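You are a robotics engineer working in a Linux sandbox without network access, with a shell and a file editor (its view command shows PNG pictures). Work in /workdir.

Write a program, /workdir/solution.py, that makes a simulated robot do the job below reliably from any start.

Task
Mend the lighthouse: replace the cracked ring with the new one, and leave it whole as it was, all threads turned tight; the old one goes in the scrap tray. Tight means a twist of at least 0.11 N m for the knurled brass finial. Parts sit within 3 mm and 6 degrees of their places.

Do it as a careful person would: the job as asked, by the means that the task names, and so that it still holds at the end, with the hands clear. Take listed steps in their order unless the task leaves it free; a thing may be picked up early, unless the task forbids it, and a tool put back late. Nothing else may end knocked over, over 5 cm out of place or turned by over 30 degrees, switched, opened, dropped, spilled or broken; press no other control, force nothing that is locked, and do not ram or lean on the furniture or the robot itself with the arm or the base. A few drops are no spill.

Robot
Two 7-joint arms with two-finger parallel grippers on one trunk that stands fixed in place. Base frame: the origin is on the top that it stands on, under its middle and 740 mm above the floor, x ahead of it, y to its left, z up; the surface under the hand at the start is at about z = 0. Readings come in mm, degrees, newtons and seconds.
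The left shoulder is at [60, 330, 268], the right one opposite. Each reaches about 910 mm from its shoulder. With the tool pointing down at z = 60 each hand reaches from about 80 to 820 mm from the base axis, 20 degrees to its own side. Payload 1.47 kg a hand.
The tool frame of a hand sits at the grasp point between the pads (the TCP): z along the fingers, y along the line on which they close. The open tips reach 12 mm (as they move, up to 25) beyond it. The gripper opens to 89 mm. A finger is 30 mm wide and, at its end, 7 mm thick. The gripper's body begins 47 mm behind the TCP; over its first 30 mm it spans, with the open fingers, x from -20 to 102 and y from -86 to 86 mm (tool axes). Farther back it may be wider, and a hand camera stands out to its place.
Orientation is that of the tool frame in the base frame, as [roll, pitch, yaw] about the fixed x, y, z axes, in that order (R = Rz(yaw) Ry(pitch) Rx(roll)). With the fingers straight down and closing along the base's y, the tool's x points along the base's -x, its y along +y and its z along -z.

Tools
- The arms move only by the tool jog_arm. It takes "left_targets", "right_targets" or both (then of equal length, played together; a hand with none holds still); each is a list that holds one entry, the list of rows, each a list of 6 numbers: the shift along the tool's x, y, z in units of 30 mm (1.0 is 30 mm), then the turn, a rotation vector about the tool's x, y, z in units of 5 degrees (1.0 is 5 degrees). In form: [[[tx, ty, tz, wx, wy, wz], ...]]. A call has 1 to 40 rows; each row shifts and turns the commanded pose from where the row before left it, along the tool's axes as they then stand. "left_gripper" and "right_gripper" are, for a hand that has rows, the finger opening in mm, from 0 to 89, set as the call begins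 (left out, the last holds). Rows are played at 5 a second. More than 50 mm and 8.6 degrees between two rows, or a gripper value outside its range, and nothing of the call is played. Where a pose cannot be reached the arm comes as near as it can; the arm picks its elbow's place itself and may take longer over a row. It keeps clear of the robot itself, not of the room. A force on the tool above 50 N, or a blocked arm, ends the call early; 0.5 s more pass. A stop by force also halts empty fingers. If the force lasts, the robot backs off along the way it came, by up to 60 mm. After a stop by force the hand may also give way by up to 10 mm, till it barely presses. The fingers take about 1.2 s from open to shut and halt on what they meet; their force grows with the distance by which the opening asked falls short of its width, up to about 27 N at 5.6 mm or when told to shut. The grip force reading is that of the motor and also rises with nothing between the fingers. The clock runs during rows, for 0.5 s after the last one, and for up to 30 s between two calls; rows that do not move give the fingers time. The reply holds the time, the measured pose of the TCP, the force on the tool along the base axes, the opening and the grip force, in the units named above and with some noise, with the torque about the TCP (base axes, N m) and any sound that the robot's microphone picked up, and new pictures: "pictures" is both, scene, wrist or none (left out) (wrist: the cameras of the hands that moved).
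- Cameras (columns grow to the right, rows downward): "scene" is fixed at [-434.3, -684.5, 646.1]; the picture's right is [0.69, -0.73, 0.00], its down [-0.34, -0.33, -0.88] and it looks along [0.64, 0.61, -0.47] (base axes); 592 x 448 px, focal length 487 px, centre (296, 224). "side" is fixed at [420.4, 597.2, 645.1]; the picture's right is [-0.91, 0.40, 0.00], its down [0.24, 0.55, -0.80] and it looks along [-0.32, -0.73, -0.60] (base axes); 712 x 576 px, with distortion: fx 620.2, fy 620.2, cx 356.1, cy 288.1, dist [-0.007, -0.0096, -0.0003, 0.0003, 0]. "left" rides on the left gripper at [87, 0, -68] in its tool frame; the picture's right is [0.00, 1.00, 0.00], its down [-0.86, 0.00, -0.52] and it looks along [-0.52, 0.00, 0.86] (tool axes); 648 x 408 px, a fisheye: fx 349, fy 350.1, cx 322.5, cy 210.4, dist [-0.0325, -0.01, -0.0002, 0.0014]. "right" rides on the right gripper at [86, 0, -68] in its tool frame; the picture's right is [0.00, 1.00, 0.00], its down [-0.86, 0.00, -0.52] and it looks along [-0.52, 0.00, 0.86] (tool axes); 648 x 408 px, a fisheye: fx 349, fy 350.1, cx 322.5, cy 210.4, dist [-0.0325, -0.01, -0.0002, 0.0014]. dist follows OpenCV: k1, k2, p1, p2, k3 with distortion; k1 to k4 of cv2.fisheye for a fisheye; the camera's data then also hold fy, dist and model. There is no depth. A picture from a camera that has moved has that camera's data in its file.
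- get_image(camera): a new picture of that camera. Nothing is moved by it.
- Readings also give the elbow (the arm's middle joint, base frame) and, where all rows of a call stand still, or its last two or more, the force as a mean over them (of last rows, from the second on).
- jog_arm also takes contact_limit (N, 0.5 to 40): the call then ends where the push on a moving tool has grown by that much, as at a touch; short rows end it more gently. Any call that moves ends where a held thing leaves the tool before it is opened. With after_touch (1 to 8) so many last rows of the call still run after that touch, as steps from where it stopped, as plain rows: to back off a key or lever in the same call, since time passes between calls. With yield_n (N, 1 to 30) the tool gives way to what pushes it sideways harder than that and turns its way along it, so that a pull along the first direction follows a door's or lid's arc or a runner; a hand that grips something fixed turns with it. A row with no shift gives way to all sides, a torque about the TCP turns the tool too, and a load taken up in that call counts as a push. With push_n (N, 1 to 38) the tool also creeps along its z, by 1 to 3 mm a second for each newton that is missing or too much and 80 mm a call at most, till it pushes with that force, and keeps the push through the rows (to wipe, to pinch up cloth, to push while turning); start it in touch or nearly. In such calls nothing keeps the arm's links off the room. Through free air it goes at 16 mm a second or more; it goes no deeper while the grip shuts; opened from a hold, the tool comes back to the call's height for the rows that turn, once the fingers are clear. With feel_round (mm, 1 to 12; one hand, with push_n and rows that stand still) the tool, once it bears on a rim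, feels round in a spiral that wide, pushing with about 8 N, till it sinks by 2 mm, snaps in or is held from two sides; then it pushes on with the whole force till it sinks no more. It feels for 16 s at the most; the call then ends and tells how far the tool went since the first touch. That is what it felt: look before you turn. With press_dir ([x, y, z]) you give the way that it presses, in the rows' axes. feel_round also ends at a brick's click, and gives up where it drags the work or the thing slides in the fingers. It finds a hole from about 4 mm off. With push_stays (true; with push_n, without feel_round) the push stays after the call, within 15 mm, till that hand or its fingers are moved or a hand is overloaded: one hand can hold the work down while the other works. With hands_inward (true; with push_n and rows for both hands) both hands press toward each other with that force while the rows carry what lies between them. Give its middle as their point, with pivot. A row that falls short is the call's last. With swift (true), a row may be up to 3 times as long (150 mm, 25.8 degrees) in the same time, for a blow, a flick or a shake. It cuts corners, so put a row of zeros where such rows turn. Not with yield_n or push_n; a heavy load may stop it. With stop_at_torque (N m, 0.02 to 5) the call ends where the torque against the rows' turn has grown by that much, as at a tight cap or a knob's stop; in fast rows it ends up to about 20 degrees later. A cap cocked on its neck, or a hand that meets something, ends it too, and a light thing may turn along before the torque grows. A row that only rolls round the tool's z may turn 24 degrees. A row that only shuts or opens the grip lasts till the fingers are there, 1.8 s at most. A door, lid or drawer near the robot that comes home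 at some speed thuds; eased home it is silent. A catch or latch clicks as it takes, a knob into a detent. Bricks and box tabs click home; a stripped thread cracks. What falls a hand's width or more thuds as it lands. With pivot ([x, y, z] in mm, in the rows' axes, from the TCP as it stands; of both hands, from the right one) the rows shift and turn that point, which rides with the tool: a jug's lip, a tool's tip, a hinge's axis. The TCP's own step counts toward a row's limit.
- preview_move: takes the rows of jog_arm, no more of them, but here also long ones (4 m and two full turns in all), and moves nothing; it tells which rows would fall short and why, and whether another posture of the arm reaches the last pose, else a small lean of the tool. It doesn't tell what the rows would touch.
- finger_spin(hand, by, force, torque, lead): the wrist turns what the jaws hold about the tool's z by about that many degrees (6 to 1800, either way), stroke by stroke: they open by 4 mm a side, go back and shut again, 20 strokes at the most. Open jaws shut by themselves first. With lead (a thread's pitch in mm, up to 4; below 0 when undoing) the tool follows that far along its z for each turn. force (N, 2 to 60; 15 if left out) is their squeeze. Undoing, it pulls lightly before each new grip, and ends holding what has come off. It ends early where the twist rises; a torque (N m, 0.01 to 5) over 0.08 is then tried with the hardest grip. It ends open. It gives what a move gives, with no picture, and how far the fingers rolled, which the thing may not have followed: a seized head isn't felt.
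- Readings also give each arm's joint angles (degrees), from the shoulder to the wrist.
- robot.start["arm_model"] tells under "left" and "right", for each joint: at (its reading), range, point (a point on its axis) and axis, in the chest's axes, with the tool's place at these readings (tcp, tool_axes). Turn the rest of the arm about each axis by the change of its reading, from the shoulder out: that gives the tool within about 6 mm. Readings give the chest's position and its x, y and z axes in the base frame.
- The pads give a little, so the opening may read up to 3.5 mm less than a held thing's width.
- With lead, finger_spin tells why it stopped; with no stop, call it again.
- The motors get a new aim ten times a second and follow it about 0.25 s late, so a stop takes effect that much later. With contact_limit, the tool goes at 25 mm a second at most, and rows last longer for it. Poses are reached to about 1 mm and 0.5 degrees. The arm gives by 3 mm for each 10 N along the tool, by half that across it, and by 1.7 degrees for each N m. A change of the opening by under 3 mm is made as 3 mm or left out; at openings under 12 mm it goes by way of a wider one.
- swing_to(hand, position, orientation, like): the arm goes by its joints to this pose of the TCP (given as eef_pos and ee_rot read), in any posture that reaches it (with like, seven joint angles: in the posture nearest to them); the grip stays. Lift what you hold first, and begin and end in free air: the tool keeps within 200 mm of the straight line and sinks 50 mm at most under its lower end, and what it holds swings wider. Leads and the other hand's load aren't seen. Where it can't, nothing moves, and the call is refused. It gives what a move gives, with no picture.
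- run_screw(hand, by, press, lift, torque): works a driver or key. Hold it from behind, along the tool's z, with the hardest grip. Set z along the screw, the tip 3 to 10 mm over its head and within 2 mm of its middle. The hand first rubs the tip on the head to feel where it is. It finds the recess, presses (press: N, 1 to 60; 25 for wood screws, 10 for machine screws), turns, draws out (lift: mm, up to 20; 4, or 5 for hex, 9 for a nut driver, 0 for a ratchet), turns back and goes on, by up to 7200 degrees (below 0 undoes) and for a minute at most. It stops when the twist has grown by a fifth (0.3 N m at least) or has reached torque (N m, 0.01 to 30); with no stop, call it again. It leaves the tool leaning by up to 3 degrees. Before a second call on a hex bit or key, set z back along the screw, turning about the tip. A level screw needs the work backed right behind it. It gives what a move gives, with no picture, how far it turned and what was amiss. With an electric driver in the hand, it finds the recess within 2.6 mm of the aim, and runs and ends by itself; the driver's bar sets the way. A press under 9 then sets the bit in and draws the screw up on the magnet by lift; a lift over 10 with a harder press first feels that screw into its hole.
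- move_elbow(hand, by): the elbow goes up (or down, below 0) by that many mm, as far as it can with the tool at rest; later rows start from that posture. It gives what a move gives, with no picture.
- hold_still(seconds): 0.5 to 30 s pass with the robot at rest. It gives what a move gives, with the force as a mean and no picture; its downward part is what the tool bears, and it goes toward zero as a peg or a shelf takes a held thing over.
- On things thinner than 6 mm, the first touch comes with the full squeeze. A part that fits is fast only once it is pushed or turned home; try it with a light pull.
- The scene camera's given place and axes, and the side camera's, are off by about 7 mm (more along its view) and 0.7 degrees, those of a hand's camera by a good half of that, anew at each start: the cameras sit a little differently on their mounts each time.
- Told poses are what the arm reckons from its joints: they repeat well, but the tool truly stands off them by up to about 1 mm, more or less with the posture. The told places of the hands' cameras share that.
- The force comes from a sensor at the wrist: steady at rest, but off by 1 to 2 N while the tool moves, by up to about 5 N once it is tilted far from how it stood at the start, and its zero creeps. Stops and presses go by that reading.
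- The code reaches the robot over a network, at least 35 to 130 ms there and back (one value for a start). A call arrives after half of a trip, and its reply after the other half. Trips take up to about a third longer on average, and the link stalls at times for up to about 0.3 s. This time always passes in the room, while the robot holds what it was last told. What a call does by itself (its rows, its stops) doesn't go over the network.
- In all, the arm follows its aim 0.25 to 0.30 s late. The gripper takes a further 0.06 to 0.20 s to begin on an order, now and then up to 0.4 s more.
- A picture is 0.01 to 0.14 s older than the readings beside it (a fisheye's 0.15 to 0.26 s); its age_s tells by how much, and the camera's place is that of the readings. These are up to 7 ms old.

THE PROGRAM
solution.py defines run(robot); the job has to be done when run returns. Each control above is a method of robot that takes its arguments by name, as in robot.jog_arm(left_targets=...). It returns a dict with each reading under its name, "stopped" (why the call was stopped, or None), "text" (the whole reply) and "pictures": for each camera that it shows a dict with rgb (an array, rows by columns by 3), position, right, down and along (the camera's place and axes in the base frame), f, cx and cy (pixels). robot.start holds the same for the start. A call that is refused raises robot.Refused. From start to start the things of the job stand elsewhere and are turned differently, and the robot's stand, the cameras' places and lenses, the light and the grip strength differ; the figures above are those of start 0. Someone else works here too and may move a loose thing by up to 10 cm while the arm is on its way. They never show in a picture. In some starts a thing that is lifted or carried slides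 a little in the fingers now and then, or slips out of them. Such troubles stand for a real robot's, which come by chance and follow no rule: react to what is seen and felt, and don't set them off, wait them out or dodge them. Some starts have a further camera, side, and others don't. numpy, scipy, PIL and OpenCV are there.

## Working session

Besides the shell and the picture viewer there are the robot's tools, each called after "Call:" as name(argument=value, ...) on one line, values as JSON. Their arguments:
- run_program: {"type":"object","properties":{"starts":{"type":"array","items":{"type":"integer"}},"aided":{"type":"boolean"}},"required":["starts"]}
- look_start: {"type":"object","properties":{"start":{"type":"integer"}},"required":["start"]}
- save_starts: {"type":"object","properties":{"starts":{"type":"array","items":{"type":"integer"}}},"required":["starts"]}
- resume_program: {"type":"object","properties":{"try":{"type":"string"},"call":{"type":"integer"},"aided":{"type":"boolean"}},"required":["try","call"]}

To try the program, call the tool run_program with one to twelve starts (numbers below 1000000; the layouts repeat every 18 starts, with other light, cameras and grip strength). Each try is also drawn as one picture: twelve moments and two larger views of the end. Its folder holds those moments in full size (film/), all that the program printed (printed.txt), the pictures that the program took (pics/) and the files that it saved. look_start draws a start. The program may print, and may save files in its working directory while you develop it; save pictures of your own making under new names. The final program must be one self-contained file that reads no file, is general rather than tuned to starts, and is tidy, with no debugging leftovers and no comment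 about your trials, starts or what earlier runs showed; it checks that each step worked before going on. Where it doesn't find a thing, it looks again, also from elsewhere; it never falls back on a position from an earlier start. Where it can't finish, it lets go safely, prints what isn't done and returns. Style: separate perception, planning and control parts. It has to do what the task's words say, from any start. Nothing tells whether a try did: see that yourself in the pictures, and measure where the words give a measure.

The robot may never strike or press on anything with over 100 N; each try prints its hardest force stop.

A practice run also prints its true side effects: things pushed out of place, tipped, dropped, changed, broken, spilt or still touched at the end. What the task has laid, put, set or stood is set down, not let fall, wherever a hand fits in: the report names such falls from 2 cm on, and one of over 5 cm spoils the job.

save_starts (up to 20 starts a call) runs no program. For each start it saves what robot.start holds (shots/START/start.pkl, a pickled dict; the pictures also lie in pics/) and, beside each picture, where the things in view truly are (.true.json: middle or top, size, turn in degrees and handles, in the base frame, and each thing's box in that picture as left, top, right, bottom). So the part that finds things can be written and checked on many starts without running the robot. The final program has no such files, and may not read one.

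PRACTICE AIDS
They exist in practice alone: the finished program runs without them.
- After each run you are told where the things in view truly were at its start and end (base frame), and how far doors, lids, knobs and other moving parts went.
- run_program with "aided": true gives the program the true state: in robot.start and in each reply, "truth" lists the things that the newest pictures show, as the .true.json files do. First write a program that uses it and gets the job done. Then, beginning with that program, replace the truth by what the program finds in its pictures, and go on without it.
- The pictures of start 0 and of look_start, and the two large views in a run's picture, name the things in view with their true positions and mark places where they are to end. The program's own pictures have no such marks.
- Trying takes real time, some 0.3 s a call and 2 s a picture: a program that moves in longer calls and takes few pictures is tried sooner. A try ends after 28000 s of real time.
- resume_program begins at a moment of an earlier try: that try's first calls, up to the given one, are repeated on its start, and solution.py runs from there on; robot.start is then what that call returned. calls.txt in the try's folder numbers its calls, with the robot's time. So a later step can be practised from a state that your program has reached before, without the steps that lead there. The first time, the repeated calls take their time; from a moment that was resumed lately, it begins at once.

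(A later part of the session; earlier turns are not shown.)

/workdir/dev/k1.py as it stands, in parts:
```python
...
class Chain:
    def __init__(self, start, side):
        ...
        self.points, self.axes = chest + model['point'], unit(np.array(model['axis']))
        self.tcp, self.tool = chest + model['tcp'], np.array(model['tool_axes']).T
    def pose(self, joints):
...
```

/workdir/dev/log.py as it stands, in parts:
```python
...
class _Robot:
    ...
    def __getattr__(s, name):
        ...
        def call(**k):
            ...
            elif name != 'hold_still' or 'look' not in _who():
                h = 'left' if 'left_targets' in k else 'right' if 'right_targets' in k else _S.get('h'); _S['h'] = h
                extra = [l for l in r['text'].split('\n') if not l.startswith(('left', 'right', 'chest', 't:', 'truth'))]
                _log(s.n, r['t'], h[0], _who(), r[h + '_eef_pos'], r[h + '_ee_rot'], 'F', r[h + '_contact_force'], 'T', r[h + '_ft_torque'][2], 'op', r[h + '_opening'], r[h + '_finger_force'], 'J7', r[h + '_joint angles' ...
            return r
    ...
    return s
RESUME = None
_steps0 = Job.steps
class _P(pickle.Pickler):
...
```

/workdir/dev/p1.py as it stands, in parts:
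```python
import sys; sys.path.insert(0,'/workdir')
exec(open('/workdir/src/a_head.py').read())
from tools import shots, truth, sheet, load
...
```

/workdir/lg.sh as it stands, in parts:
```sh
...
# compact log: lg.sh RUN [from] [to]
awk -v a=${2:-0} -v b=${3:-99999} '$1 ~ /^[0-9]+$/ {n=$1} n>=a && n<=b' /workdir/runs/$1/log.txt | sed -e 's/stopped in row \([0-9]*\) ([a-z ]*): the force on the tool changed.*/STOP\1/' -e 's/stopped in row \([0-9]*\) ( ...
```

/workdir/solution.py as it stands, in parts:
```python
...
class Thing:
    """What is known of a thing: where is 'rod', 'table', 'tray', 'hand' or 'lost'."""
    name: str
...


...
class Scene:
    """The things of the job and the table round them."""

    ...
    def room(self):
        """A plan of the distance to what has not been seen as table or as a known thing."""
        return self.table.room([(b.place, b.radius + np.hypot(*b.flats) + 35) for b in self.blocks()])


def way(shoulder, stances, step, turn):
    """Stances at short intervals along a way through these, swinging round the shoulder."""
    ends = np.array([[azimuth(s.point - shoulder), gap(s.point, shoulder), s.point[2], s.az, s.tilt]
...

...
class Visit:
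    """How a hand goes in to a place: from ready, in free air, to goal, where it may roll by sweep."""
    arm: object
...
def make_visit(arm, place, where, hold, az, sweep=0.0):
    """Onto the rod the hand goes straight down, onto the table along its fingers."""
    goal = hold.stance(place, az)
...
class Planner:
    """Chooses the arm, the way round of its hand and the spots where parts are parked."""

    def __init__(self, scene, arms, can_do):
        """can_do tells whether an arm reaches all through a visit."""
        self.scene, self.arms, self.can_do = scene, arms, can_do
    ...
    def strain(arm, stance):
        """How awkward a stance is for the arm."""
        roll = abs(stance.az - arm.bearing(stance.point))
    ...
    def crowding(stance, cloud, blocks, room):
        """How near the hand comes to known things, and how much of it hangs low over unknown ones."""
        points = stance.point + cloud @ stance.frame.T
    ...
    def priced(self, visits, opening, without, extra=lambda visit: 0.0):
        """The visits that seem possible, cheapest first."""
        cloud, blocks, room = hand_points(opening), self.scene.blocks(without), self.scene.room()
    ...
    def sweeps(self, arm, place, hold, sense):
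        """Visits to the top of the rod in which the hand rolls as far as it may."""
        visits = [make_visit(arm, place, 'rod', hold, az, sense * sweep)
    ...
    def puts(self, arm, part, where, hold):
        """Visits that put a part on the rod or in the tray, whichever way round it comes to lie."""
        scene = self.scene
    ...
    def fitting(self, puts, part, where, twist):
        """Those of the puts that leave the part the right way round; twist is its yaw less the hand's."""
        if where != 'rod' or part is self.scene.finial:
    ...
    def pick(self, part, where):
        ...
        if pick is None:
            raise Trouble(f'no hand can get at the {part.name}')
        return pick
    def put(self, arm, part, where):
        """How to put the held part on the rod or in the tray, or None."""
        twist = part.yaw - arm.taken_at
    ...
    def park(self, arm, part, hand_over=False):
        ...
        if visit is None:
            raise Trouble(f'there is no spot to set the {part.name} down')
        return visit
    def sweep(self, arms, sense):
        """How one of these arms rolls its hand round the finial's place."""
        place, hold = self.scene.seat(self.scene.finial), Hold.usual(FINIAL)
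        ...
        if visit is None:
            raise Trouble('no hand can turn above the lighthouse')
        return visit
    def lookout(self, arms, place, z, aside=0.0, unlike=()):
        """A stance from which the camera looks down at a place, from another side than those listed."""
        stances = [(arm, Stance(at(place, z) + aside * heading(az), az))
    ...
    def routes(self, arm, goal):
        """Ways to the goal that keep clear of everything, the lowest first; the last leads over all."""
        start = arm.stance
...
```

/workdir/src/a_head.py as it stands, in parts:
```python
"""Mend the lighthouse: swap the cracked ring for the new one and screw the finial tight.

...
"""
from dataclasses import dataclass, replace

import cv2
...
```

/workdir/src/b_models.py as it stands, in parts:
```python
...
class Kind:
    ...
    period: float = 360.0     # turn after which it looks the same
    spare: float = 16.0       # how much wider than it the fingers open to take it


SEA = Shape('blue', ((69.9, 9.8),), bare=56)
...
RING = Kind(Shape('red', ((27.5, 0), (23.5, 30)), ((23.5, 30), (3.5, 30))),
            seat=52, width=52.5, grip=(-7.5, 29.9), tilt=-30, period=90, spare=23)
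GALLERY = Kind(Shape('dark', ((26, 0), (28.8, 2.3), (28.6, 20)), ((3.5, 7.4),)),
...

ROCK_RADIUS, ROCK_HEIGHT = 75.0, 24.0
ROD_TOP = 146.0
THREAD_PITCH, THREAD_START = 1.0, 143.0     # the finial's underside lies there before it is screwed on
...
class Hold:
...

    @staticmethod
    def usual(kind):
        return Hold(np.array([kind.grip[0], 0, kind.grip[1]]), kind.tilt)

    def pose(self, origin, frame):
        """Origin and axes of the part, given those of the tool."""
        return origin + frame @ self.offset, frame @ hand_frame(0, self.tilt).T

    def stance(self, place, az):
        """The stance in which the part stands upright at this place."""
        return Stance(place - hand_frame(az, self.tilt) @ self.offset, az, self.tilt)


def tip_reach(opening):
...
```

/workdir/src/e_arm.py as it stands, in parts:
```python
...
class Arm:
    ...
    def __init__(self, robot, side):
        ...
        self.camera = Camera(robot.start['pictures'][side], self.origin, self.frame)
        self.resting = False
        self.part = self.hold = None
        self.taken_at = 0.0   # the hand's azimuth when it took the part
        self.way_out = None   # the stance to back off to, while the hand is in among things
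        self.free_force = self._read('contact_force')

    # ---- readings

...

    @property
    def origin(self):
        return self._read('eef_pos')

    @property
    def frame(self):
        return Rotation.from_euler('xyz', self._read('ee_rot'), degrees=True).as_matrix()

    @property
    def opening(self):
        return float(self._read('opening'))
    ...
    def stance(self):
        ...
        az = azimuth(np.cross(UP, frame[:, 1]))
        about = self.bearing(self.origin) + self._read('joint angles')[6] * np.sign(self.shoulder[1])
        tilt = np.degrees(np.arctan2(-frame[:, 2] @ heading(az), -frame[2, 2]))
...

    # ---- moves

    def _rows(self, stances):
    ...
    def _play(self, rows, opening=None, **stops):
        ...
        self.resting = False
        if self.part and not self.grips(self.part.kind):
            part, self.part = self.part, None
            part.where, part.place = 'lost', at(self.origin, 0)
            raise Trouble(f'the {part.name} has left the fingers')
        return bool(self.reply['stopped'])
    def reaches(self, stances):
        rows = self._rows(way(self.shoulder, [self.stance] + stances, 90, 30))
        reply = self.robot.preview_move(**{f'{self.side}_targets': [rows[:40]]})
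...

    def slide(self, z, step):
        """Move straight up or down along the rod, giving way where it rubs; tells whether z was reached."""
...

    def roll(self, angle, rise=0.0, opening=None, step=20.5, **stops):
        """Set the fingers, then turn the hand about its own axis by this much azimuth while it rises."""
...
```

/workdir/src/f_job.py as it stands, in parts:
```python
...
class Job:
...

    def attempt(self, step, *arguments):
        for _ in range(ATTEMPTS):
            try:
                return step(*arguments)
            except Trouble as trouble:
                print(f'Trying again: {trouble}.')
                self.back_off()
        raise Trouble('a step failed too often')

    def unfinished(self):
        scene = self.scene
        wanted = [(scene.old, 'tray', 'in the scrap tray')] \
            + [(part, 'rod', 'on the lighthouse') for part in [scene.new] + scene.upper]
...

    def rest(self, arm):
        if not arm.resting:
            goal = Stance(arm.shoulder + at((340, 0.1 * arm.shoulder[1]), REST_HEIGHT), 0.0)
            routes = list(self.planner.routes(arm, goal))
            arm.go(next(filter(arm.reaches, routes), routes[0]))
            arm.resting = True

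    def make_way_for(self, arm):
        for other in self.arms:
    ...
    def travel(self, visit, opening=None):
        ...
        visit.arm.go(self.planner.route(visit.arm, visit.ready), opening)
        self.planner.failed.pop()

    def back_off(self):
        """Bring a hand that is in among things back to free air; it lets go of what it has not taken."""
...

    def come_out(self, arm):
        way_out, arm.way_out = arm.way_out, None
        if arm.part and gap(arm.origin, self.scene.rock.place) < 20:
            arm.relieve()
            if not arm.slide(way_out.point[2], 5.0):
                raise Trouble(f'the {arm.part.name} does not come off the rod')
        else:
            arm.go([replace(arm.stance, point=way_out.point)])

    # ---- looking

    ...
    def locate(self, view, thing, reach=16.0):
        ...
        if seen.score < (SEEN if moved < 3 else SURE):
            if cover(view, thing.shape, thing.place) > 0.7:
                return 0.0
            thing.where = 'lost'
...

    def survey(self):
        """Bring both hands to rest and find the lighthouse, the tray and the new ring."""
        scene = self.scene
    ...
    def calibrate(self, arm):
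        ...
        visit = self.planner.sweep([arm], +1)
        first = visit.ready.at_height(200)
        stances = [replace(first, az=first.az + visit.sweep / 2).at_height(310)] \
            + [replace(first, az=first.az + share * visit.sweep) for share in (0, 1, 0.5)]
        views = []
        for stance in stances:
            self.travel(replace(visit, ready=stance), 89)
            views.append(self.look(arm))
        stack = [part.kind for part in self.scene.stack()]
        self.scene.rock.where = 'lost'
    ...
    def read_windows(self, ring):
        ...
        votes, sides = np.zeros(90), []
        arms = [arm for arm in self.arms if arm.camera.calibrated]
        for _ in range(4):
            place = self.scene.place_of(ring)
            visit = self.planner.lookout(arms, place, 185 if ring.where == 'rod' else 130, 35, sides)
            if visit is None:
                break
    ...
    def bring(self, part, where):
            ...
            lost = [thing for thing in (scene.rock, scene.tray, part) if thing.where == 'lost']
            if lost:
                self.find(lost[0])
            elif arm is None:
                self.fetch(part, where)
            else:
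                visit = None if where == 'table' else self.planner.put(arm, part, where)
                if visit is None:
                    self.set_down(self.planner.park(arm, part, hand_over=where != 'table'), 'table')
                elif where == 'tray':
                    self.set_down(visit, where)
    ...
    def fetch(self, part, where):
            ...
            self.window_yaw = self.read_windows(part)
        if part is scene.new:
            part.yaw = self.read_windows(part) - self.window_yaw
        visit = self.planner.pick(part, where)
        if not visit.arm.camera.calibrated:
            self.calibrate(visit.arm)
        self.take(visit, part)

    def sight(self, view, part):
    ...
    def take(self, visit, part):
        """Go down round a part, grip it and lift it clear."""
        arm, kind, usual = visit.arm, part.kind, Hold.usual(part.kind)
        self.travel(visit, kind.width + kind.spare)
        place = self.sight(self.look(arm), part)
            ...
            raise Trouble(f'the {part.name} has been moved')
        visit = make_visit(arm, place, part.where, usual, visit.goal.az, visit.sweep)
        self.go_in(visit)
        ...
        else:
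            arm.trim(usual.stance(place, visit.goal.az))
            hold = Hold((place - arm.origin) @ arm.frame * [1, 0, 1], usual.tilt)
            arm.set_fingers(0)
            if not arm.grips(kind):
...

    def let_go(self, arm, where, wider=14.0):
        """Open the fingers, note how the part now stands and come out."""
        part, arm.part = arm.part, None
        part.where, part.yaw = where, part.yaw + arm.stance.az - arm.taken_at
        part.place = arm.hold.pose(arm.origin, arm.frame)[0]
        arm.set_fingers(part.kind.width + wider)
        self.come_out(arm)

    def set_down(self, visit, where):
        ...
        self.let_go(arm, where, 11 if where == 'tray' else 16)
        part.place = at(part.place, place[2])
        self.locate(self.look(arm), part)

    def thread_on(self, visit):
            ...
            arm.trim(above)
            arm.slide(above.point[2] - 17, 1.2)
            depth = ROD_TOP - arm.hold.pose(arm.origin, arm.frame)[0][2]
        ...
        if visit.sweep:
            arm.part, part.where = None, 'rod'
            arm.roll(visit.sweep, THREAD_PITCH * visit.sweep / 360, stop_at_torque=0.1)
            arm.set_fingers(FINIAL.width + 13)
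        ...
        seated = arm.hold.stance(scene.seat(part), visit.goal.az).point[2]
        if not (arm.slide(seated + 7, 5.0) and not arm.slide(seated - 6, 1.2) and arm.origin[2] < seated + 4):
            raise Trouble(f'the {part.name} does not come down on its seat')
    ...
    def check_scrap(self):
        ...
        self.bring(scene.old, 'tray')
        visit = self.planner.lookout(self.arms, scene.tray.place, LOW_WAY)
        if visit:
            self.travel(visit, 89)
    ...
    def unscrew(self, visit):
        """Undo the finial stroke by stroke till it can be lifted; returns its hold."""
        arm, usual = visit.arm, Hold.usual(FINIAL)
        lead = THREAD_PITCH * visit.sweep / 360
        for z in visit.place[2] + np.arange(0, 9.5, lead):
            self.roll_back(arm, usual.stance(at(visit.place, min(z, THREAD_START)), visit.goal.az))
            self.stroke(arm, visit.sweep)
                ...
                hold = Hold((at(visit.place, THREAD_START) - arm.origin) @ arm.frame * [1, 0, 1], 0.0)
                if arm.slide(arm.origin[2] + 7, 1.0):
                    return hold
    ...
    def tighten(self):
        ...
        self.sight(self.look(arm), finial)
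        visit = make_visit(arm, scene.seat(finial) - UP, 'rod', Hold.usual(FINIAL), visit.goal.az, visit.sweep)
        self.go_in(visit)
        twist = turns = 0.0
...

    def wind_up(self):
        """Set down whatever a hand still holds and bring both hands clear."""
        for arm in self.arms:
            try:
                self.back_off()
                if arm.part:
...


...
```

```bash
cd /workdir && cp -r src dev/src_ctx4 && cat dev/ed.py && python3 - <<'E'
import sys; sys.path.insert(0,'dev')
from ed import *
sub('src/a_head.py',"from dataclasses import dataclass, replace\n","import heapq\nfrom dataclasses import dataclass, replace\n")
f='src/b_models.py'
sub(f,"""    spare: float = 16.0       # how much wider than it the fingers open to take it
""","""    spare: float = 16.0       # how much wider than it the fingers open to take it
    leans: tuple = ()         # of the hand, for shallow grips that get it out of a tight spot
""")
sub(f,"tilt=-30, period=90, spare=23)","tilt=-30, period=90, spare=20, leans=(0, -20, 20))")
sub(f,"ROCK_RADIUS, ROCK_HEIGHT = 75.0, 24.0\n","ROCK_STEPS = ((75, 12), (57, 26))           # radius and height of its rim and of its island\n")
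sub(f,'''    def pose(self, origin, frame):
        """Origin and axes of the part''','''    @staticmethod
    def shallow(kind, tilt):
        """With the finger tips high enough to pass over the rim of the rock."""
        tips = ROCK_STEPS[0][1] + 2 + 15 * abs(np.sin(np.radians(tilt)))
        return Hold(tip_reach(kind.width) * UP - tips * hand_frame(0, tilt)[2], tilt)

    def clears_rod(self, kind):
        """Whether the rod's tip misses the palm while the part is on its seat."""
        x, _, z = self.offset + (ROD_TOP - kind.seat) * hand_frame(0, self.tilt)[2]
        return z > -46 or x > 32

    def pose(self, origin, frame):
        """Origin and axes of the part''')
E
cat > src/d_plan.py <<'E'
# ======================================================================================
# Planning
# ======================================================================================

LOW_WAY, HIGH_WAY, REST_HEIGHT = 225.0, 345.0, 400.0    # heights of the TCP on its way
MOST_ROLL = 145.0                                       # of the wrist, either way
MOST_REACH = 775.0                                      # from the shoulder to the wrist


@dataclass(eq=False)
class Thing:
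    """What is known of a thing: where is 'rod', 'table', 'tray', 'hand' or 'lost'."""
    name: str
    shape: Shape
    where: str = 'lost'
    place: np.ndarray = None  # middle of its underside, as last known
    yaw: float = 0.0          # of a part: how far it is turned from the way it belongs
    kind: Kind = None
    relays: int = 0           # how often it has been set down only to be taken anew


def new_part(name, kind, where):
    return Thing(name, kind.shape, where, kind=kind)


class Scene:
    """The things of the job and the table round them."""

    def __init__(self):
        self.rock, self.tray = Thing('lighthouse', SEA), Thing('scrap tray', TRAY)
        self.old, self.new = new_part('cracked ring', RING, 'rod'), new_part('new ring', RING, 'lost')
        self.upper = [new_part(name, kind, 'rod') for name, kind in
                      (('gallery', GALLERY), ('lantern', LANTERN), ('roof', ROOF), ('finial', FINIAL))]
        self.finial = self.upper[-1]
        self.parts = [self.old, self.new] + self.upper
        self.table = TableMap()
        self.shunned = []     # spots that turned out to be taken

    def seat(self, part):
        return at(self.rock.place, part.kind.seat)

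    def place_of(self, part):
        return self.seat(part) if part.where == 'rod' else part.place

    def stack(self):
        return [part for part in self.parts if part.where == 'rod']

    def blocks(self, without=()):
        blocks = ROBOT_BLOCKS + self.shunned
        if self.rock.place is not None and self.rock not in without:
            top = max([RING.seat] + [p.kind.seat + p.shape.height for p in self.stack()])
            blocks = blocks + [Block(self.rock.place, radius, height)
                               for radius, height in (*ROCK_STEPS, (33, top), (10, ROD_TOP))]
        if self.tray.where == 'table' and self.tray not in without:
            blocks = blocks + [Block(self.tray.place, 8, TRAY.height, TRAY.flats, self.tray.yaw)]
        return blocks + [Block(p.place, p.shape.radius, p.shape.height) for p in self.parts
                         if p.where in ('table', 'tray') and p not in without]

    def room(self):
        """A plan of the distance to what has not been seen as table or as a known thing."""
        return self.table.room([(b.place, b.radius + np.hypot(*b.flats) + 35) for b in self.blocks()])


def hidden(eye, place):
    """Whether the robot's own trunk stands between a camera and a place."""
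    line = np.linspace(eye, place + 15 * UP, 24)
    return min(block.distance(line).min() for block in ROBOT_BLOCKS) < 8


def way(shoulder, stances, step, turn):
    """Stances at short intervals along a way through these, swinging round the shoulder."""
    ends = np.array([[azimuth(s.point - shoulder), gap(s.point, shoulder), s.point[2], s.az, s.tilt]
                     for s in stances])
    steps = []
    for first, last in zip(ends, ends[1:]):
        change = last - first
        length = np.linalg.norm([np.radians(change[0]) * max(first[1], last[1]), *change[1:3]])
        count = int(np.ceil(max(length / step, np.hypot(*change[3:]) / turn)))
        steps += [Stance(shoulder + radius * heading(bearing) + z * UP, az, tilt)
                  for bearing, radius, z, az, tilt in np.linspace(first, last, count + 1)[1:]]
    return steps or list(stances[-1:])


class Chain:
    """The links of an arm. It follows its tool by the least motion of the joints, so its elbow can be foreseen."""

    def __init__(self, model, chest):
        self.zero, self.limits = np.array(model['at']), np.transpose(model['range'])
        self.points, self.axes = chest + model['point'], unit(np.array(model['axis']))
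        self.tcp, self.tool = chest + model['tcp'], np.transpose(model['tool_axes'])

    def pose(self, joints):
        """A point on each joint's axis, those axes, and the origin and axes of the tool."""
        own_turns = Rotation.from_rotvec(self.axes * (joints - self.zero)[:, None], degrees=True).as_matrix()
        turn, shift, points, axes = np.eye(3), np.zeros(3), [], []
        for own, point, axis in zip(own_turns, self.points, self.axes):
            points.append(turn @ point + shift)
            axes.append(turn @ axis)
            turn = turn @ own
            shift = points[-1] - turn @ point
        return np.array(points), np.array(axes), turn @ self.tcp + shift, turn @ self.tool

    def follow(self, joints, stances):
        """For each stance in turn: the joints, the elbow and how far the tool stays off."""
        track = []
        points, axes, origin, frame = self.pose(joints)
        for stance in stances:
            for _ in range(2):
                rates = np.vstack([np.cross(axes, origin - points).T / 1000, axes.T])
                due = np.r_[(stance.point - origin) / 1000, Rotation.from_matrix(stance.frame @ frame.T).as_rotvec()]
                step = rates.T @ np.linalg.solve(rates @ rates.T + 1e-5 * np.eye(6), due)
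                joints = np.clip(joints + np.degrees(step), *self.limits)
                points, axes, origin, frame = self.pose(joints)
            track.append((joints, points[3], np.linalg.norm(stance.point - origin)))
        return [np.array(column) for column in zip(*track)]


@dataclass(frozen=True, eq=False)
class Visit:
    """How a hand goes in to a place: from ready, in free air, to goal, where it may roll by sweep."""
    arm: object
    place: np.ndarray
    ready: Stance
    goal: Stance
    hold: Hold = None
    sweep: float = 0.0
    cost: float = 0.0

    def stances(self):
        rolled = [replace(self.goal, az=self.goal.az + self.sweep * share) for share in (0.5, 1)]
        return [self.ready, self.goal] + (rolled if self.sweep else [])


def make_visit(arm, place, where, hold, az, sweep=0.0):
    """Onto the rod the hand goes straight down, onto the table along its fingers."""
    goal = hold.stance(place, az)
    back = (ROD_TOP + 24 - place[2]) * UP if where == 'rod' else -105 * goal.frame[:, 2]
    return Visit(arm, place, goal.shifted(back), goal, hold, sweep)


class Planner:
    """Chooses the arm, the way round of its hand and the spots where parts are parked."""

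    def __init__(self, scene, arms, can_do):
        """can_do tells whether an arm reaches all through a visit."""
        self.scene, self.arms, self.can_do = scene, arms, can_do
        self.failed = []      # visits that went wrong, to be done in another way if there is one

    # ---- costs

    @staticmethod
    def strain(arm, stance):
        """How awkward a stance is for the arm."""
        roll = abs(stance.az - arm.bearing(stance.point))
        wrist = stance.point - 200 * stance.frame[:, 2]
        reach, across = gap(wrist, arm.shoulder), gap(wrist, arm.shoulder * [1, -1, 1])
        if roll > MOST_ROLL or np.hypot(reach, wrist[2] - 170) > MOST_REACH:
            return np.inf
        return 0.6 * (roll / 90) ** 2 + ((reach - 400) / 250) ** 2 + 2 * ramp(reach, 260, 160) \
            + 1.5 * ramp(across, 300, 235) + 13 * ramp(across, 235, 195)

    @staticmethod
    def crowding(stance, cloud, blocks, room):
        """How near the hand comes to known things, and how much of it hangs low over unknown ones."""
        points = stance.point + cloud @ stance.frame.T
        clearance = min(block.distance(points).min() for block in blocks)
        unknown = ramp(read_plan(room, points), 40, 0) * (points[:, 2] < HIGH_WAY - 55)
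        return np.inf if clearance < 0 else 5 * ramp(clearance, 35, 0) ** 2 + 12 * unknown.mean()

    def posture_cost(self, visit):
        """How near the joints come to their ends, and how far the elbow strays behind or beside the robot.

        No camera watches the room there, and a wall may be close.
        """
        arm = visit.arm
        route = self.route(arm, visit.ready)
        coming = way(arm.shoulder, [arm.stance] + route, 50, 12)
        joints, elbows, misses = arm.chain.follow(arm.joints, coming + way(arm.shoulder, visit.stances(), 50, 12))
        outside = np.maximum((np.vstack([arm.elbow, elbows]) - arm.shoulder) * [-1, np.sign(arm.shoulder[1]), 0], 0)
        stray = np.interp(np.linalg.norm(outside, axis=1), (130, 200, 300), (0, 5, 6.5))
        to_go = np.minimum(joints - arm.chain.limits[0], arm.chain.limits[1] - joints)[len(coming) // 2:].min()
        jerk = abs(np.diff(joints, axis=0)).max()
        return stray[len(coming):].max() + stray.max() - stray[0] \
            + 4 * ramp(to_go, 10, 0) + 2 * ramp(jerk, 25, 60) + 8 * ramp(misses.max(), 3, 12)

    def priced(self, visits, opening, without, extra=lambda visit: 0.0):
        """The visits that seem possible, cheapest first."""
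        cloud, blocks, room = hand_points(opening), self.scene.blocks(without), self.scene.room()
        priced = []
        for visit in visits:
            arm, ready = visit.arm, visit.ready
            failures = sum(f.arm is arm and gap(f.place, visit.place) < 25 and abs(f.goal.az - visit.goal.az) < 25
                           for f in self.failed)
            cost = max(self.strain(arm, s) for s in visit.stances()) + 5 * failures ** 2 + extra(visit)
            if cost < np.inf:
                cost += max(self.crowding(s, cloud, blocks, room) for s in visit.stances()) \
                    + 8 * hidden(ready.point + ready.frame @ arm.camera.place, visit.place)
            if cost < np.inf:
                priced.append(replace(visit, cost=cost))
        return sorted(priced, key=lambda visit: visit.cost)

    @staticmethod
    def azimuths(arm, place, step=10):
        return arm.bearing(place) + np.arange(-140, 141, step)

    @staticmethod
    def changing_to(arm):
        return (0 if arm.camera.calibrated else 1.5) + (0.5 if arm.origin[2] > REST_HEIGHT - 20 else 0)

    def choose(self, options):
        """The cheapest option that can be done, or None; an option is a list of visits and an extra cost."""
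        postures, verdicts = {}, {}
        queue = sorted((extra + sum(v.cost for v in visits), k, False) for k, (visits, extra) in enumerate(options))
        while queue and len(verdicts) < 150:
            cost, k, appraised = heapq.heappop(queue)
            visits = options[k][0]
            if not all(verdicts.get(visit, True) for visit in visits):
                continue
            if not appraised:
                postures.update({visit: self.posture_cost(visit) for visit in visits if visit not in postures})
                heapq.heappush(queue, (cost + sum(postures[visit] for visit in visits), k, True))
            elif all(verdicts.get(visit) or verdicts.setdefault(visit, self.can_do(visit)) for visit in visits):
                return options[k]
        return None

    def best(self, visits):
        option = self.choose([([visit], self.changing_to(visit.arm)) for visit in visits])
        return option and option[0][0]

    # ---- visits to choose from

    def sweeps(self, arm, place, hold, sense):
        """Visits to the top of the rod in which the hand rolls as far as it may."""
        visits = [make_visit(arm, place, 'rod', hold, az, sense * sweep)
                  for sweep in (180, 130, 80) for az in self.azimuths(arm, place, 20) + sense * 10]
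        return self.priced(visits, 40, [self.scene.rock], lambda visit: (180 - abs(visit.sweep)) / 30)

    def picks(self, arm, part, hold):
        place = self.scene.place_of(part)
        if part is self.scene.finial and part.where == 'rod':
            return self.sweeps(arm, place, hold, +1)
        visits = [make_visit(arm, place, part.where, hold, az) for az in self.azimuths(arm, place)]
        below = {'rod': self.scene.rock, 'tray': self.scene.tray}.get(part.where)
        return self.priced(visits, part.kind.width + part.kind.spare, [part, below])

    def puts(self, arm, part, where, hold):
        """Visits that put a part on the rod or in the tray, whichever way round it comes to lie."""
        scene = self.scene
        if where == 'rod' and not hold.clears_rod(part.kind):
            return []
        if part is scene.finial:
            return self.sweeps(arm, scene.seat(part), hold, -1)
        place = scene.seat(part) if where == 'rod' else at(scene.tray.place, TRAY_FLOOR)
        visits = [make_visit(arm, place, where, hold, az) for az in self.azimuths(arm, place)]
        return self.priced(visits, part.kind.width + 12, [part, scene.rock if where == 'rod' else scene.tray])

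    def fitting(self, puts, part, where, twist):
        """Those of the puts that leave the part the right way round; twist is its yaw less the hand's."""
        if where != 'rod' or part is self.scene.finial:
            return puts
        return [put for put in puts if abs(wrap(put.goal.az + twist, part.kind.period)) <= 5]

    def parking_spots(self, part, users):
        """Spots of bare table near the lighthouse that suit these arms, with their costs."""
        scene = self.scene
        spots = np.round(scene.rock.place) + square(400, 20.0)
        room = read_plan(scene.room(), spots)
        apart = np.min([block.level_distance(spots) for block in scene.blocks([part])], 0)
        cost = np.linalg.norm(spots - scene.rock.place, axis=1) / 90 + 3 * ramp(apart, 115, 55) \
            + 3 * ramp(room, 150, 60) + 3 * ramp(spots[:, 0], 190, 90)
        for user in users:
            reach = np.linalg.norm(spots - user.shoulder, axis=1)
            cost += ((reach - 400) / 200) ** 2 + 4 * ramp(reach, 320, 240)
        cost[(room < 55) | (apart < 55) | (read_plan(band_mean(scene.table.bare, 0, 45), spots) < 0.97)] = np.inf
        chosen = []
        while len(chosen) < 10 and cost.min() < np.inf:
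            spot = spots[np.argmin(cost)]
            chosen.append((spot, cost.min()))
            cost[np.linalg.norm(spots - spot, axis=1) < 35] = np.inf
        return chosen

    # ---- choices

    def pick(self, part, where):
        """How to take a part that is to go there, and whether it has to be set down and taken anew first."""
        usual = Hold.usual(part.kind)
        picks = {arm: self.picks(arm, part, usual) for arm in self.arms}
        any_picks = sum(picks.values(), [])
        if part.where != 'rod':
            any_picks += [pick for arm in self.arms for lean in part.kind.leans
                          for pick in self.picks(arm, part, Hold.shallow(part.kind, lean))]
        options = [([pick], self.changing_to(pick.arm) + 60) for pick in any_picks]
        direct = []
        for arm in self.arms if where != 'table' else ():
            puts = self.puts(arm, part, where, usual)
            direct += [([pick, put], self.changing_to(arm)) for pick in picks[arm]
                       for put in self.fitting(puts, part, where, part.yaw - pick.goal.az)]
            options += [([pick, put], self.changing_to(pick.arm) + 4 + 12 * part.relays)
                        for pick in any_picks for put in puts[:4]]
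        option = self.choose(direct + options)
        if option is None:
            raise Trouble(f'no hand can get at the {part.name}')
        return option[0][0], where != 'table' and not any(option is other for other in direct)

    def put(self, arm, part, where):
        """How to put the held part on the rod or in the tray, or None."""
        twist = part.yaw - arm.taken_at
        puts = self.fitting(self.puts(arm, part, where, arm.hold), part, where, twist)
        if where == 'rod' and part is not self.scene.finial:
            puts = [replace(make_visit(arm, put.place, where, arm.hold,
                                       put.goal.az - wrap(put.goal.az + twist, part.kind.period)), cost=put.cost)
                    for put in puts]
        return self.best([put for put in puts if put.cost < 18])

    def park(self, arm, part, for_both=False):
        """How to stand the held part on the table, where this arm or both can take it again."""
        visits = [replace(make_visit(arm, spot, 'table', arm.hold, az), cost=cost)
                  for spot, cost in self.parking_spots(part, self.arms if for_both else [arm])
                  for az in self.azimuths(arm, spot, 20)]
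        visit = self.best(self.priced(visits, part.kind.width + 16, [part], lambda visit: visit.cost))
        if visit is None:
            raise Trouble(f'there is no spot to set the {part.name} down')
        return visit

    def sweep(self, arms, sense):
        """How one of these arms rolls its hand round the finial's place."""
        place, hold = self.scene.seat(self.scene.finial), Hold.usual(FINIAL)
        visit = self.best([visit for arm in arms for visit in self.sweeps(arm, place, hold, sense)])
        if visit is None:
            raise Trouble('no hand can turn above the lighthouse')
        return visit

    def lookout(self, arms, place, z, asides=(0, 60, 120), unlike=()):
        """A stance from which the camera looks down at a place, from another side than those listed."""
        stances = [(arm, Stance(at(place, z) + aside * heading(az), az))
                   for arm in arms for az in self.azimuths(arm, place, 20) for aside in asides
                   if all(abs(wrap(az - other)) > 35 for other in unlike)]
        return self.best(self.priced([Visit(arm, place, stance, stance) for arm, stance in stances], 89, (),
                                     lambda visit: gap(visit.goal.point, place) / 80))

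    def resting(self, arm):
        """High up, ahead of the shoulder or as far outward as leaves room round the lighthouse."""
        for bearing in np.sign(arm.shoulder[1]) * np.array([5.0, 20.0, 35.0]):
            point = arm.shoulder + 340 * heading(bearing) + REST_HEIGHT * UP
            if self.scene.rock.place is None or gap(point, self.scene.rock.place) > 245:
                break
        return Stance(point, bearing)

    # ---- routes

    def routes(self, arm, goal):
        """Ways to the goal that keep clear of everything, the lowest first; the last leads over all."""
        start = arm.stance
        cloud = hand_points(arm.opening)
        if arm.part:
            origin, frame = arm.hold.pose(np.zeros(3), np.eye(3))
            cloud = np.vstack([cloud, origin + arm.part.shape.body()[::6] @ frame.T])
        blocks, room = self.scene.blocks(), self.scene.room()
        for level in (min(start.point[2], goal.point[2], LOW_WAY), 200, LOW_WAY, HIGH_WAY):
            stances = [end.at_height(max(level, end.point[2])) for end in (start, goal)]
            points = np.vstack([s.point + cloud @ s.frame.T for s in way(arm.shoulder, stances, 25, 15)])
            low = points[points[:, 2] < min(level + 20, HIGH_WAY - 55)]
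            if level == HIGH_WAY or (min(block.distance(points).min() for block in blocks) > 15
                                     and read_plan(room, low).min(initial=99) > 25):
                yield stances + [goal]

    def route(self, arm, goal):
        return next(self.routes(arm, goal))
E
```

```text
def sub(path, pairs):
    s=open(path).read()
    for a,b in pairs:
        assert s.count(a)==1,(path,a,s.count(a))
        s=s.replace(a,b)
    open(path,'w').write(s)
def between(path,a,b,new):
    s=open(path).read(); i=s.index(a); j=s.index(b,i) if b else len(s)
    open(path,'w').write(s[:i]+new+s[j:])Traceback (most recent call last):
  File "<stdin>", line 3, in <module>
TypeError: sub() takes 2 positional arguments but 3 were given
```

```bash
cd /workdir && python3 - <<'E'
import sys; sys.path.insert(0,'dev')
from ed import *
sub('src/a_head.py',[("from dataclasses import dataclass, replace\n","import heapq\nfrom dataclasses import dataclass, replace\n")])
sub('src/b_models.py',[("""    spare: float = 16.0       # how much wider than it the fingers open to take it
""","""    spare: float = 16.0       # how much wider than it the fingers open to take it
    leans: tuple = ()         # of the hand, for shallow grips that get it out of a tight spot
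"""),("tilt=-30, period=90, spare=23)","tilt=-30, period=90, spare=20, leans=(0, -20, 20))"),
("ROCK_RADIUS, ROCK_HEIGHT = 75.0, 24.0\n","ROCK_STEPS = ((75, 12), (57, 26))           # radius and height of its rim and of its island\n"),
('''    def pose(self, origin, frame):
        """Origin and axes of the part''','''    @staticmethod
    def shallow(kind, tilt):
        """With the finger tips high enough to pass over the rim of the rock."""
        tips = ROCK_STEPS[0][1] + 2 + 15 * abs(np.sin(np.radians(tilt)))
        return Hold(tip_reach(kind.width) * UP - tips * hand_frame(0, tilt)[2], tilt)

    def clears_rod(self, kind):
        """Whether the rod's tip misses the palm while the part is on its seat."""
        x, _, z = self.offset + (ROD_TOP - kind.seat) * hand_frame(0, self.tilt)[2]
        return z > -46 or x > 32

    def pose(self, origin, frame):
        """Origin and axes of the part''')])
sub('src/d_plan.py',[("""            failures = sum(f.arm is arm and gap(f.place, visit.place) < 25 and abs(f.goal.az - visit.goal.az) < 25
                           for f in self.failed)
            cost = max(self.strain(arm, s) for s in visit.stances()) + 5 * failures ** 2 + extra(visit)
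""","""            cost = max(self.strain(arm, s) for s in visit.stances()) + 5 * self.failures(visit) ** 2 + extra(visit)
"""),("""    def priced(self""","""    def failures(self, visit):
        return sum(f.arm is visit.arm and gap(f.place, visit.place) < 25 and abs(f.goal.az - visit.goal.az) < 25
                   for f in self.failed)

    def priced(self"""),("if put.cost < 18]","if self.failures(put) < 2]")])
f='src/e_arm.py'
sub(f,[("""        self.resting = False
        self.part = self.hold = None
""","""        self.chain = Chain(robot.start['arm_model'][side], np.array(robot.start['chest position']))
        self.part = self.hold = None
        self.relaying = False  # the part is to be set down and taken anew
"""),
("""    @property
    def push(self):""","""    @property
    def joints(self):
        return self._read('joint angles')

    @property
    def elbow(self):
        return self._read('elbow')

    @property
    def push(self):"""),
("self._read('joint angles')[6] * np","self.joints[6] * np"),
("""        self.resting = False
        if self.part and not self.grips(self.part.kind):
            part, self.part = self.part, None
            part.where, part.place = 'lost', at(self.origin, 0)
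            raise Trouble(f'the {part.name} has left the fingers')
        return bool(self.reply['stopped'])
""","""        if self.part and not self.grips(self.part.kind):
            raise Trouble(f'the {self.part_with("lost").name} has left the fingers')
        return bool(self.reply['stopped'])
"""),
("""    # ---- moves
""","""    def part_with(self, where):
        \"\"\"Note where and which way round the held part leaves the hand; returns it.\"\"\"
        part, self.part = self.part, None
        part.where, part.yaw = where, part.yaw + self.stance.az - self.taken_at
        part.place = at(self.hold.pose(self.origin, self.frame)[0], TRAY_FLOOR if where == 'tray' else 0)
        return part

    # ---- moves
"""),
("[self.stance] + stances, 90, 30))","[self.stance] + stances, 70, 20))"),
])
between(f,"    def slide(self","    def roll(self",'''    def slide(self, z, step, most=8.0):
        """Move straight up or down along the rod, giving way where it rubs; tells whether z was reached.

        Where the hand gets no further it tries again with more force, up to most.
        """
        limit = 3.5
        for _ in range(12):
            last = self.origin[2]
            if not self.feel(self.stance.at_height(z), step, limit):
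                return True
            stuck = abs(self.origin[2] - last) < 1.0
            self.relieve()
            limit, step = limit + 2 * stuck, min(step, 2.5)
            if limit > most:
                break
        return False

    def lift_elbow(self):
        """The elbow drifts sideways as the hand moves about; this brings it back over the arm."""
        stance, bearing = self.stance, self.bearing(self.origin)
        aside = (self.elbow - self.shoulder) @ heading(bearing + 90)
        if abs(aside) > 35 and abs(stance.tilt) < 5 and abs(stance.az - bearing) < 45:
            self.reply = self.robot.move_elbow(hand=self.side, by=300)

''')
f='src/f_job.py'
between(f,"    def attempt(self","    def unfinished",'''    def attempt(self, step, *arguments):
        for _ in range(ATTEMPTS):
            try:
                self.back_off()
                return step(*arguments)
            except Trouble as trouble:
                print(f'Trying again: {trouble}.')
        raise Trouble('a step failed too often')

''')
between(f,"    def rest(self","    def make_way_for",'''    def rest(self, arm):
        goal = self.planner.resting(arm)
        if np.linalg.norm(arm.origin - goal.point) > 10 or abs(arm.stance.az - goal.az) > 10:
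            routes = list(self.planner.routes(arm, goal))
            arm.go(next(filter(arm.reaches, routes), routes[0]))
            arm.lift_elbow()

''')
sub(f,[("""        self.planner.failed.pop()
""","""        self.planner.failed.pop()
        visit.arm.lift_elbow()
""")])
between(f,"    def come_out(self","    # ---- looking",'''    def come_out(self, arm):
        if arm.part and gap(arm.origin, self.scene.rock.place) < 25:
            arm.relieve()
            if not arm.slide(arm.way_out.point[2], 5.0):
                raise Trouble(f'the {arm.part.name} does not come off the rod')
        else:
            arm.go([replace(arm.stance, point=arm.way_out.point)])
        arm.way_out = None

''')
sub(f,[("""            if cover(view, thing.shape, thing.place) > 0.7:
""","""            if cover(view, thing.shape, thing.place) > 0.7 or hidden(view.position, thing.place):
"""),
("""        first = visit.ready.at_height(200)
        stances = [replace(first, az=first.az + visit.sweep / 2).at_height(310)] \\
            + [replace(first, az=first.az + share * visit.sweep) for share in (0, 1, 0.5)]
        views = []
        for stance in stances:
            self.travel(replace(visit, ready=stance), 89)
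            views.append(self.look(arm))
""","""        first = visit.ready.at_height(200)
        stops = [self.planner.lookout([arm], self.scene.rock.place, 310)] \\
            + [replace(visit, ready=replace(first, az=first.az + share * visit.sweep)) for share in (0, 1, 0.5)]
        views = []
        for stop in filter(None, stops):
            self.travel(stop, 89)
            views.append(self.look(arm))
"""),
("""        arms = [arm for arm in self.arms if arm.camera.calibrated]
        for _ in range(4):
            place = self.scene.place_of(ring)
            visit = self.planner.lookout(arms, place, 185 if ring.where == 'rod' else 130, 35, sides)
""","""        for _ in range(4):
            place = self.scene.place_of(ring)
            visit = self.planner.lookout(self.arms, place, 185 if ring.where == 'rod' else 130, (35, 70), sides)
"""),
("""            if lost:
                self.find(lost[0])
""","""            if lost:
                if not self.find_on_rod(lost[0]):
                    self.find(lost[0])
"""),
("""                visit = None if where == 'table' else self.planner.put(arm, part, where)
                if visit is None:
                    self.set_down(self.planner.park(arm, part, hand_over=where != 'table'), 'table')
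""","""                visit = None if where == 'table' or arm.relaying else self.planner.put(arm, part, where)
                if visit is None:
                    self.set_down(self.planner.park(arm, part, for_both=where != 'table'), 'table')
                    part.relays += where != 'table'
"""),
("""        if part is scene.new:
            part.yaw = self.read_windows(part) - self.window_yaw
        visit = self.planner.pick(part, where)
        if not visit.arm.camera.calibrated:
            self.calibrate(visit.arm)
        self.take(visit, part)
""","""        visit, relaying = self.planner.pick(part, where)
        if part is scene.new and not relaying:
            part.yaw = self.read_windows(part) - self.window_yaw
            visit, relaying = self.planner.pick(part, where)
        if not visit.arm.camera.calibrated:
            self.calibrate(visit.arm)
        visit.arm.relaying = relaying
        self.take(visit, part)
"""),
("""        arm, kind, usual = visit.arm, part.kind, Hold.usual(part.kind)
""","""        arm, kind = visit.arm, part.kind
"""),
("make_visit(arm, place, part.where, usual, visit.goal.az, visit.sweep)","make_visit(arm, place, part.where, visit.hold, visit.goal.az, visit.sweep)"),
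("""            arm.trim(usual.stance(place, visit.goal.az))
            hold = Hold((place - arm.origin) @ arm.frame * [1, 0, 1], usual.tilt)
""","""            arm.trim(visit.hold.stance(place, visit.goal.az))
            hold = Hold((place - arm.origin) @ arm.frame * [1, 0, 1], visit.hold.tilt)
"""),
("""        part, arm.part = arm.part, None
        part.where, part.yaw = where, part.yaw + arm.stance.az - arm.taken_at
        part.place = arm.hold.pose(arm.origin, arm.frame)[0]
        arm.set_fingers(part.kind.width + wider)
""","""        arm.set_fingers(arm.part_with(where).kind.width + wider)
"""),
("""    def let_go(self, arm, where, wider=14.0):
        \"\"\"Open the fingers, note how the part now stands and come out.\"\"\"
""","""    def let_go(self, arm, where, wider):
"""),
("""        part.place = at(part.place, place[2])
""",""),
("arm.slide(above.point[2] - 17, 1.2)","arm.slide(above.point[2] - 17, 1.2, 4.0)"),
("""            arm.part, part.where = None, 'rod'
""","""            arm.part_with('rod')
"""),
("arm.slide(seated - 6, 1.2)","arm.slide(seated - 6, 1.2, 6.0)"),
("""                if arm.slide(arm.origin[2] + 7, 1.0):""","""                if arm.slide(arm.origin[2] + 7, 1.0, 4.0):"""),
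("""        visit = self.planner.lookout(self.arms, scene.tray.place, LOW_WAY)
""","""        visit = self.planner.lookout(self.arms, scene.tray.place, LOW_WAY, (0, 50))
"""),
("""        arm, usual = visit.arm, Hold.usual(FINIAL)
        lead""","""        arm = visit.arm
        lead"""),
("self.roll_back(arm, usual.stance(","self.roll_back(arm, visit.hold.stance("),
("'rod', Hold.usual(FINIAL), visit.goal.az, visit.sweep)\n        self.go_in","'rod', visit.hold, visit.goal.az, visit.sweep)\n        self.go_in"),
("""    def survey(self):""",'''    def find_on_rod(self, part):
        """Whether a part that went missing over the rod has slid down it."""
        rock = self.scene.rock
        if part.kind is None or part.place is None or gap(part.place, rock.place) > 25:
            return False
        visit = self.planner.lookout(self.arms, rock.place, 200, (0, 35))
        if visit:
            self.travel(visit, 89)
            view = self.look(visit.arm)
            self.locate(view, rock)
            if fit_on_rod(view, part.shape, rock.place, part.kind.seat).score > SEEN:
                part.where = 'rod'
        return part.where == 'rod'

    def survey(self):'''),
])
between(f,"    def wind_up(self","def run(robot)",'''    def wind_up(self):
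        """Set down whatever a hand still holds and bring both hands clear."""
        for arm in self.arms:
            try:
                if arm.part and arm.way_out and gap(arm.origin, self.scene.rock.place) < 25:
                    self.let_go(arm, 'rod', arm.part.kind.spare)
                if arm.part:
                    self.attempt(self.bring, arm.part, 'table')
                self.attempt(self.rest, arm)
            except (Trouble, self.robot.Refused) as trouble:
                print(f'The {arm.side} hand could not be brought to rest: {trouble}.')


''')
sub('dev/log.py',[("'J7', r[h + '_joint angles'][6],","'J', np.int32(r[h + '_joint angles']).tolist(), 'E', np.int32(np.array(r[h + '_elbow'])[:2] - SHOULDERS[h][:2]).tolist(),"),
("'right' if 'right_targets' in k else _S.get('h')","'right' if 'right_targets' in k else k.get('hand', _S.get('h'))"),
("RESUME = None\n","""_ch0 = Planner.choose
def _choose(self, options):
    t = time.process_time(); o = _ch0(self, options)
    _log('   plan', _who(), len(options), f'{time.process_time() - t:.1f}s', o and [f'{v.arm.side[0]} {v.place[:2].round()} roll {v.goal.az - v.arm.bearing(v.place):.0f} tilt {v.goal.tilt:.0f} sw {v.sweep} c {v.cost:.1f}+{self.posture_cost(v):.1f}' for v in o[0]], o and o[1])
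    return o
Planner.choose = _choose
RESUME = None
""")])
E
sed -i "s| -e 's/ J7 \[-0-9.\]\*//'| -e 's/ J \\\\[[^]]*\\\\]//'|" lg.sh; cat lg.sh; ./build.sh log; grep -n "ROCK_RADIUS\|ROCK_HEIGHT\|resting\b" solution.py; python3 -m pyflakes solution.py 2>&1 | head
```

```text
#!/bin/bash
# compact log: lg.sh RUN [from] [to]
awk -v a=${2:-0} -v b=${3:-99999} '$1 ~ /^[0-9]+$/ {n=$1} n>=a && n<=b' /workdir/runs/$1/log.txt | sed -e 's/stopped in row \([0-9]*\) ([a-z ]*): the force on the tool changed.*/STOP\1/' -e 's/stopped in row \([0-9]*\) ([a-z ]*): /STOP\1 /' -e 's/ J \[[^]]*\]//' -e 's/\[-\?1[78][0-9.]*, \([-0-9.]*, [-0-9.]*\)\] F/[\1] F/' -e 's/, /,/g' -e 's/<\(fetch\|bring\)//g' | cut -c1-${W:-175}
1778 lines
1013:    def resting(self, arm):
1267:        goal = self.planner.resting(arm)
python3.13: No module named pyflakes
```

```bash
cd /workdir && cat > dev/k2.py <<'E'
import sys,time,glob; sys.path.insert(0,'/workdir')
for f in sorted(glob.glob('/workdir/src/[a-f]_*.py')): exec(open(f).read())
from tools import truth, load
np.set_printoptions(suppress=True,precision=1,linewidth=200)
TR={0:(106,160,-55),1:(200,200,-90),2:(107,-166,0),10:(70,156,0),6:(210,540,-85),8:(175,476,-85),7:(200,200,0),5:(206,245,-118)}
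class R: pass
def place(arm,st):
    j=arm.chain.follow(arm.joints,way(arm.shoulder,[arm.stance,st],40,7.5))[0][-1]
    p,_,o,f=arm.chain.pose(j); h=arm.side
    arm.reply=dict(arm.reply); arm.reply.update({h+'_eef_pos':o,h+'_ee_rot':Rotation.from_matrix(f).as_euler('xyz',degrees=True),h+'_joint angles':j,h+'_elbow':p[3]})
def show(v,pl): return f'{v.arm.side[0]} {v.place[:2]} roll {v.goal.az - v.arm.bearing(v.place):.0f} tilt {v.goal.tilt:.0f} sw {v.sweep} c {v.cost:.1f}+{pl.posture_cost(v):.1f}'
for s in map(int,sys.argv[1:]):
    r=R(); r.start=load(s); job=Job(r); sc=job.scene; T=truth(s); pl=job.planner; pl.can_do=lambda v: True
    sc.rock.place=at(T['lighthouse rock']['centre'],0); sc.rock.where='table'
    sc.new.place=at(T['new ring']['centre'],0); sc.new.where='table'
    sc.tray.place=at(TR[s],0); sc.tray.yaw=TR[s][2]; sc.tray.where='table'
    L=T['leaflet']; sc.table.bare=np.float32((Block(at(L['centre'],0),10,200,(210,96),L['yaw']).level_distance(PLAN)>0)&(PLAN[...,0]<620))
    for a in job.arms: place(a,pl.resting(a))
    ch=pl.choose
    def choose(o):
        t=time.time(); x=ch(o); print('     ',len(o),f'{time.time()-t:.1f}s',x and [show(v,pl) for v in x[0]],x and x[1]); return x
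    pl.choose=choose
    print('== layout',s,sc.rock.place,sc.new.place)
    pl.lookout(job.arms,sc.rock.place,345)
    for part,where in ((sc.finial,'table'),(sc.upper[0],'table'),(sc.old,'tray'),(sc.new,'rod')):
        print(part.name,end='')
        if part is sc.old:
            for p in sc.upper: p.where='lost'
        try: v,relay=pl.pick(part,where)
        except Trouble as t: print(t); continue
        v.arm.camera.calibrated=True
        if part is sc.old: part.where='lost'
E
python3 dev/k2.py 0 1 2 6 8 10 5
```

```text
== layout 0 [ 140. -150.    0.] [ 93. -13.   0.]
      90 1.2s ['l [ 140. -150.] roll 100 tilt 0 sw 0.0 c 2.3+0.0'] 2.0
finial      46 1.4s ['l [ 140. -150.] roll -90 tilt 0 sw 180 c 14.6+0.0'] 62.0
gallery      58 1.6s ['l [ 140. -150.] roll 0 tilt 0 sw 0.0 c 14.0+0.0'] 60.5
cracked ring      1302 3.0s ['l [ 140. -150.] roll -20 tilt -30 sw 0.0 c 0.0+0.0', 'r [106. 160.] roll 20 tilt -30 sw 0.0 c 0.4+0.0'] 4.5
new ring      493 0.4s ['l [ 93. -13.] roll -110 tilt -30 sw 0.0 c 5.1+0.0', 'l [ 140. -150.] roll -20 tilt -30 sw 0.0 c 0.0+0.0'] 0.5Traceback (most recent call last):
  File "/workdir/dev/k2.py", line 14, in <module>
    sc.rock.place=at(T['lighthouse rock']['centre'],0); sc.rock.where='table'
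                     ~^^^^^^^^^^^^^^^^^^^
KeyError: 'lighthouse rock'
```

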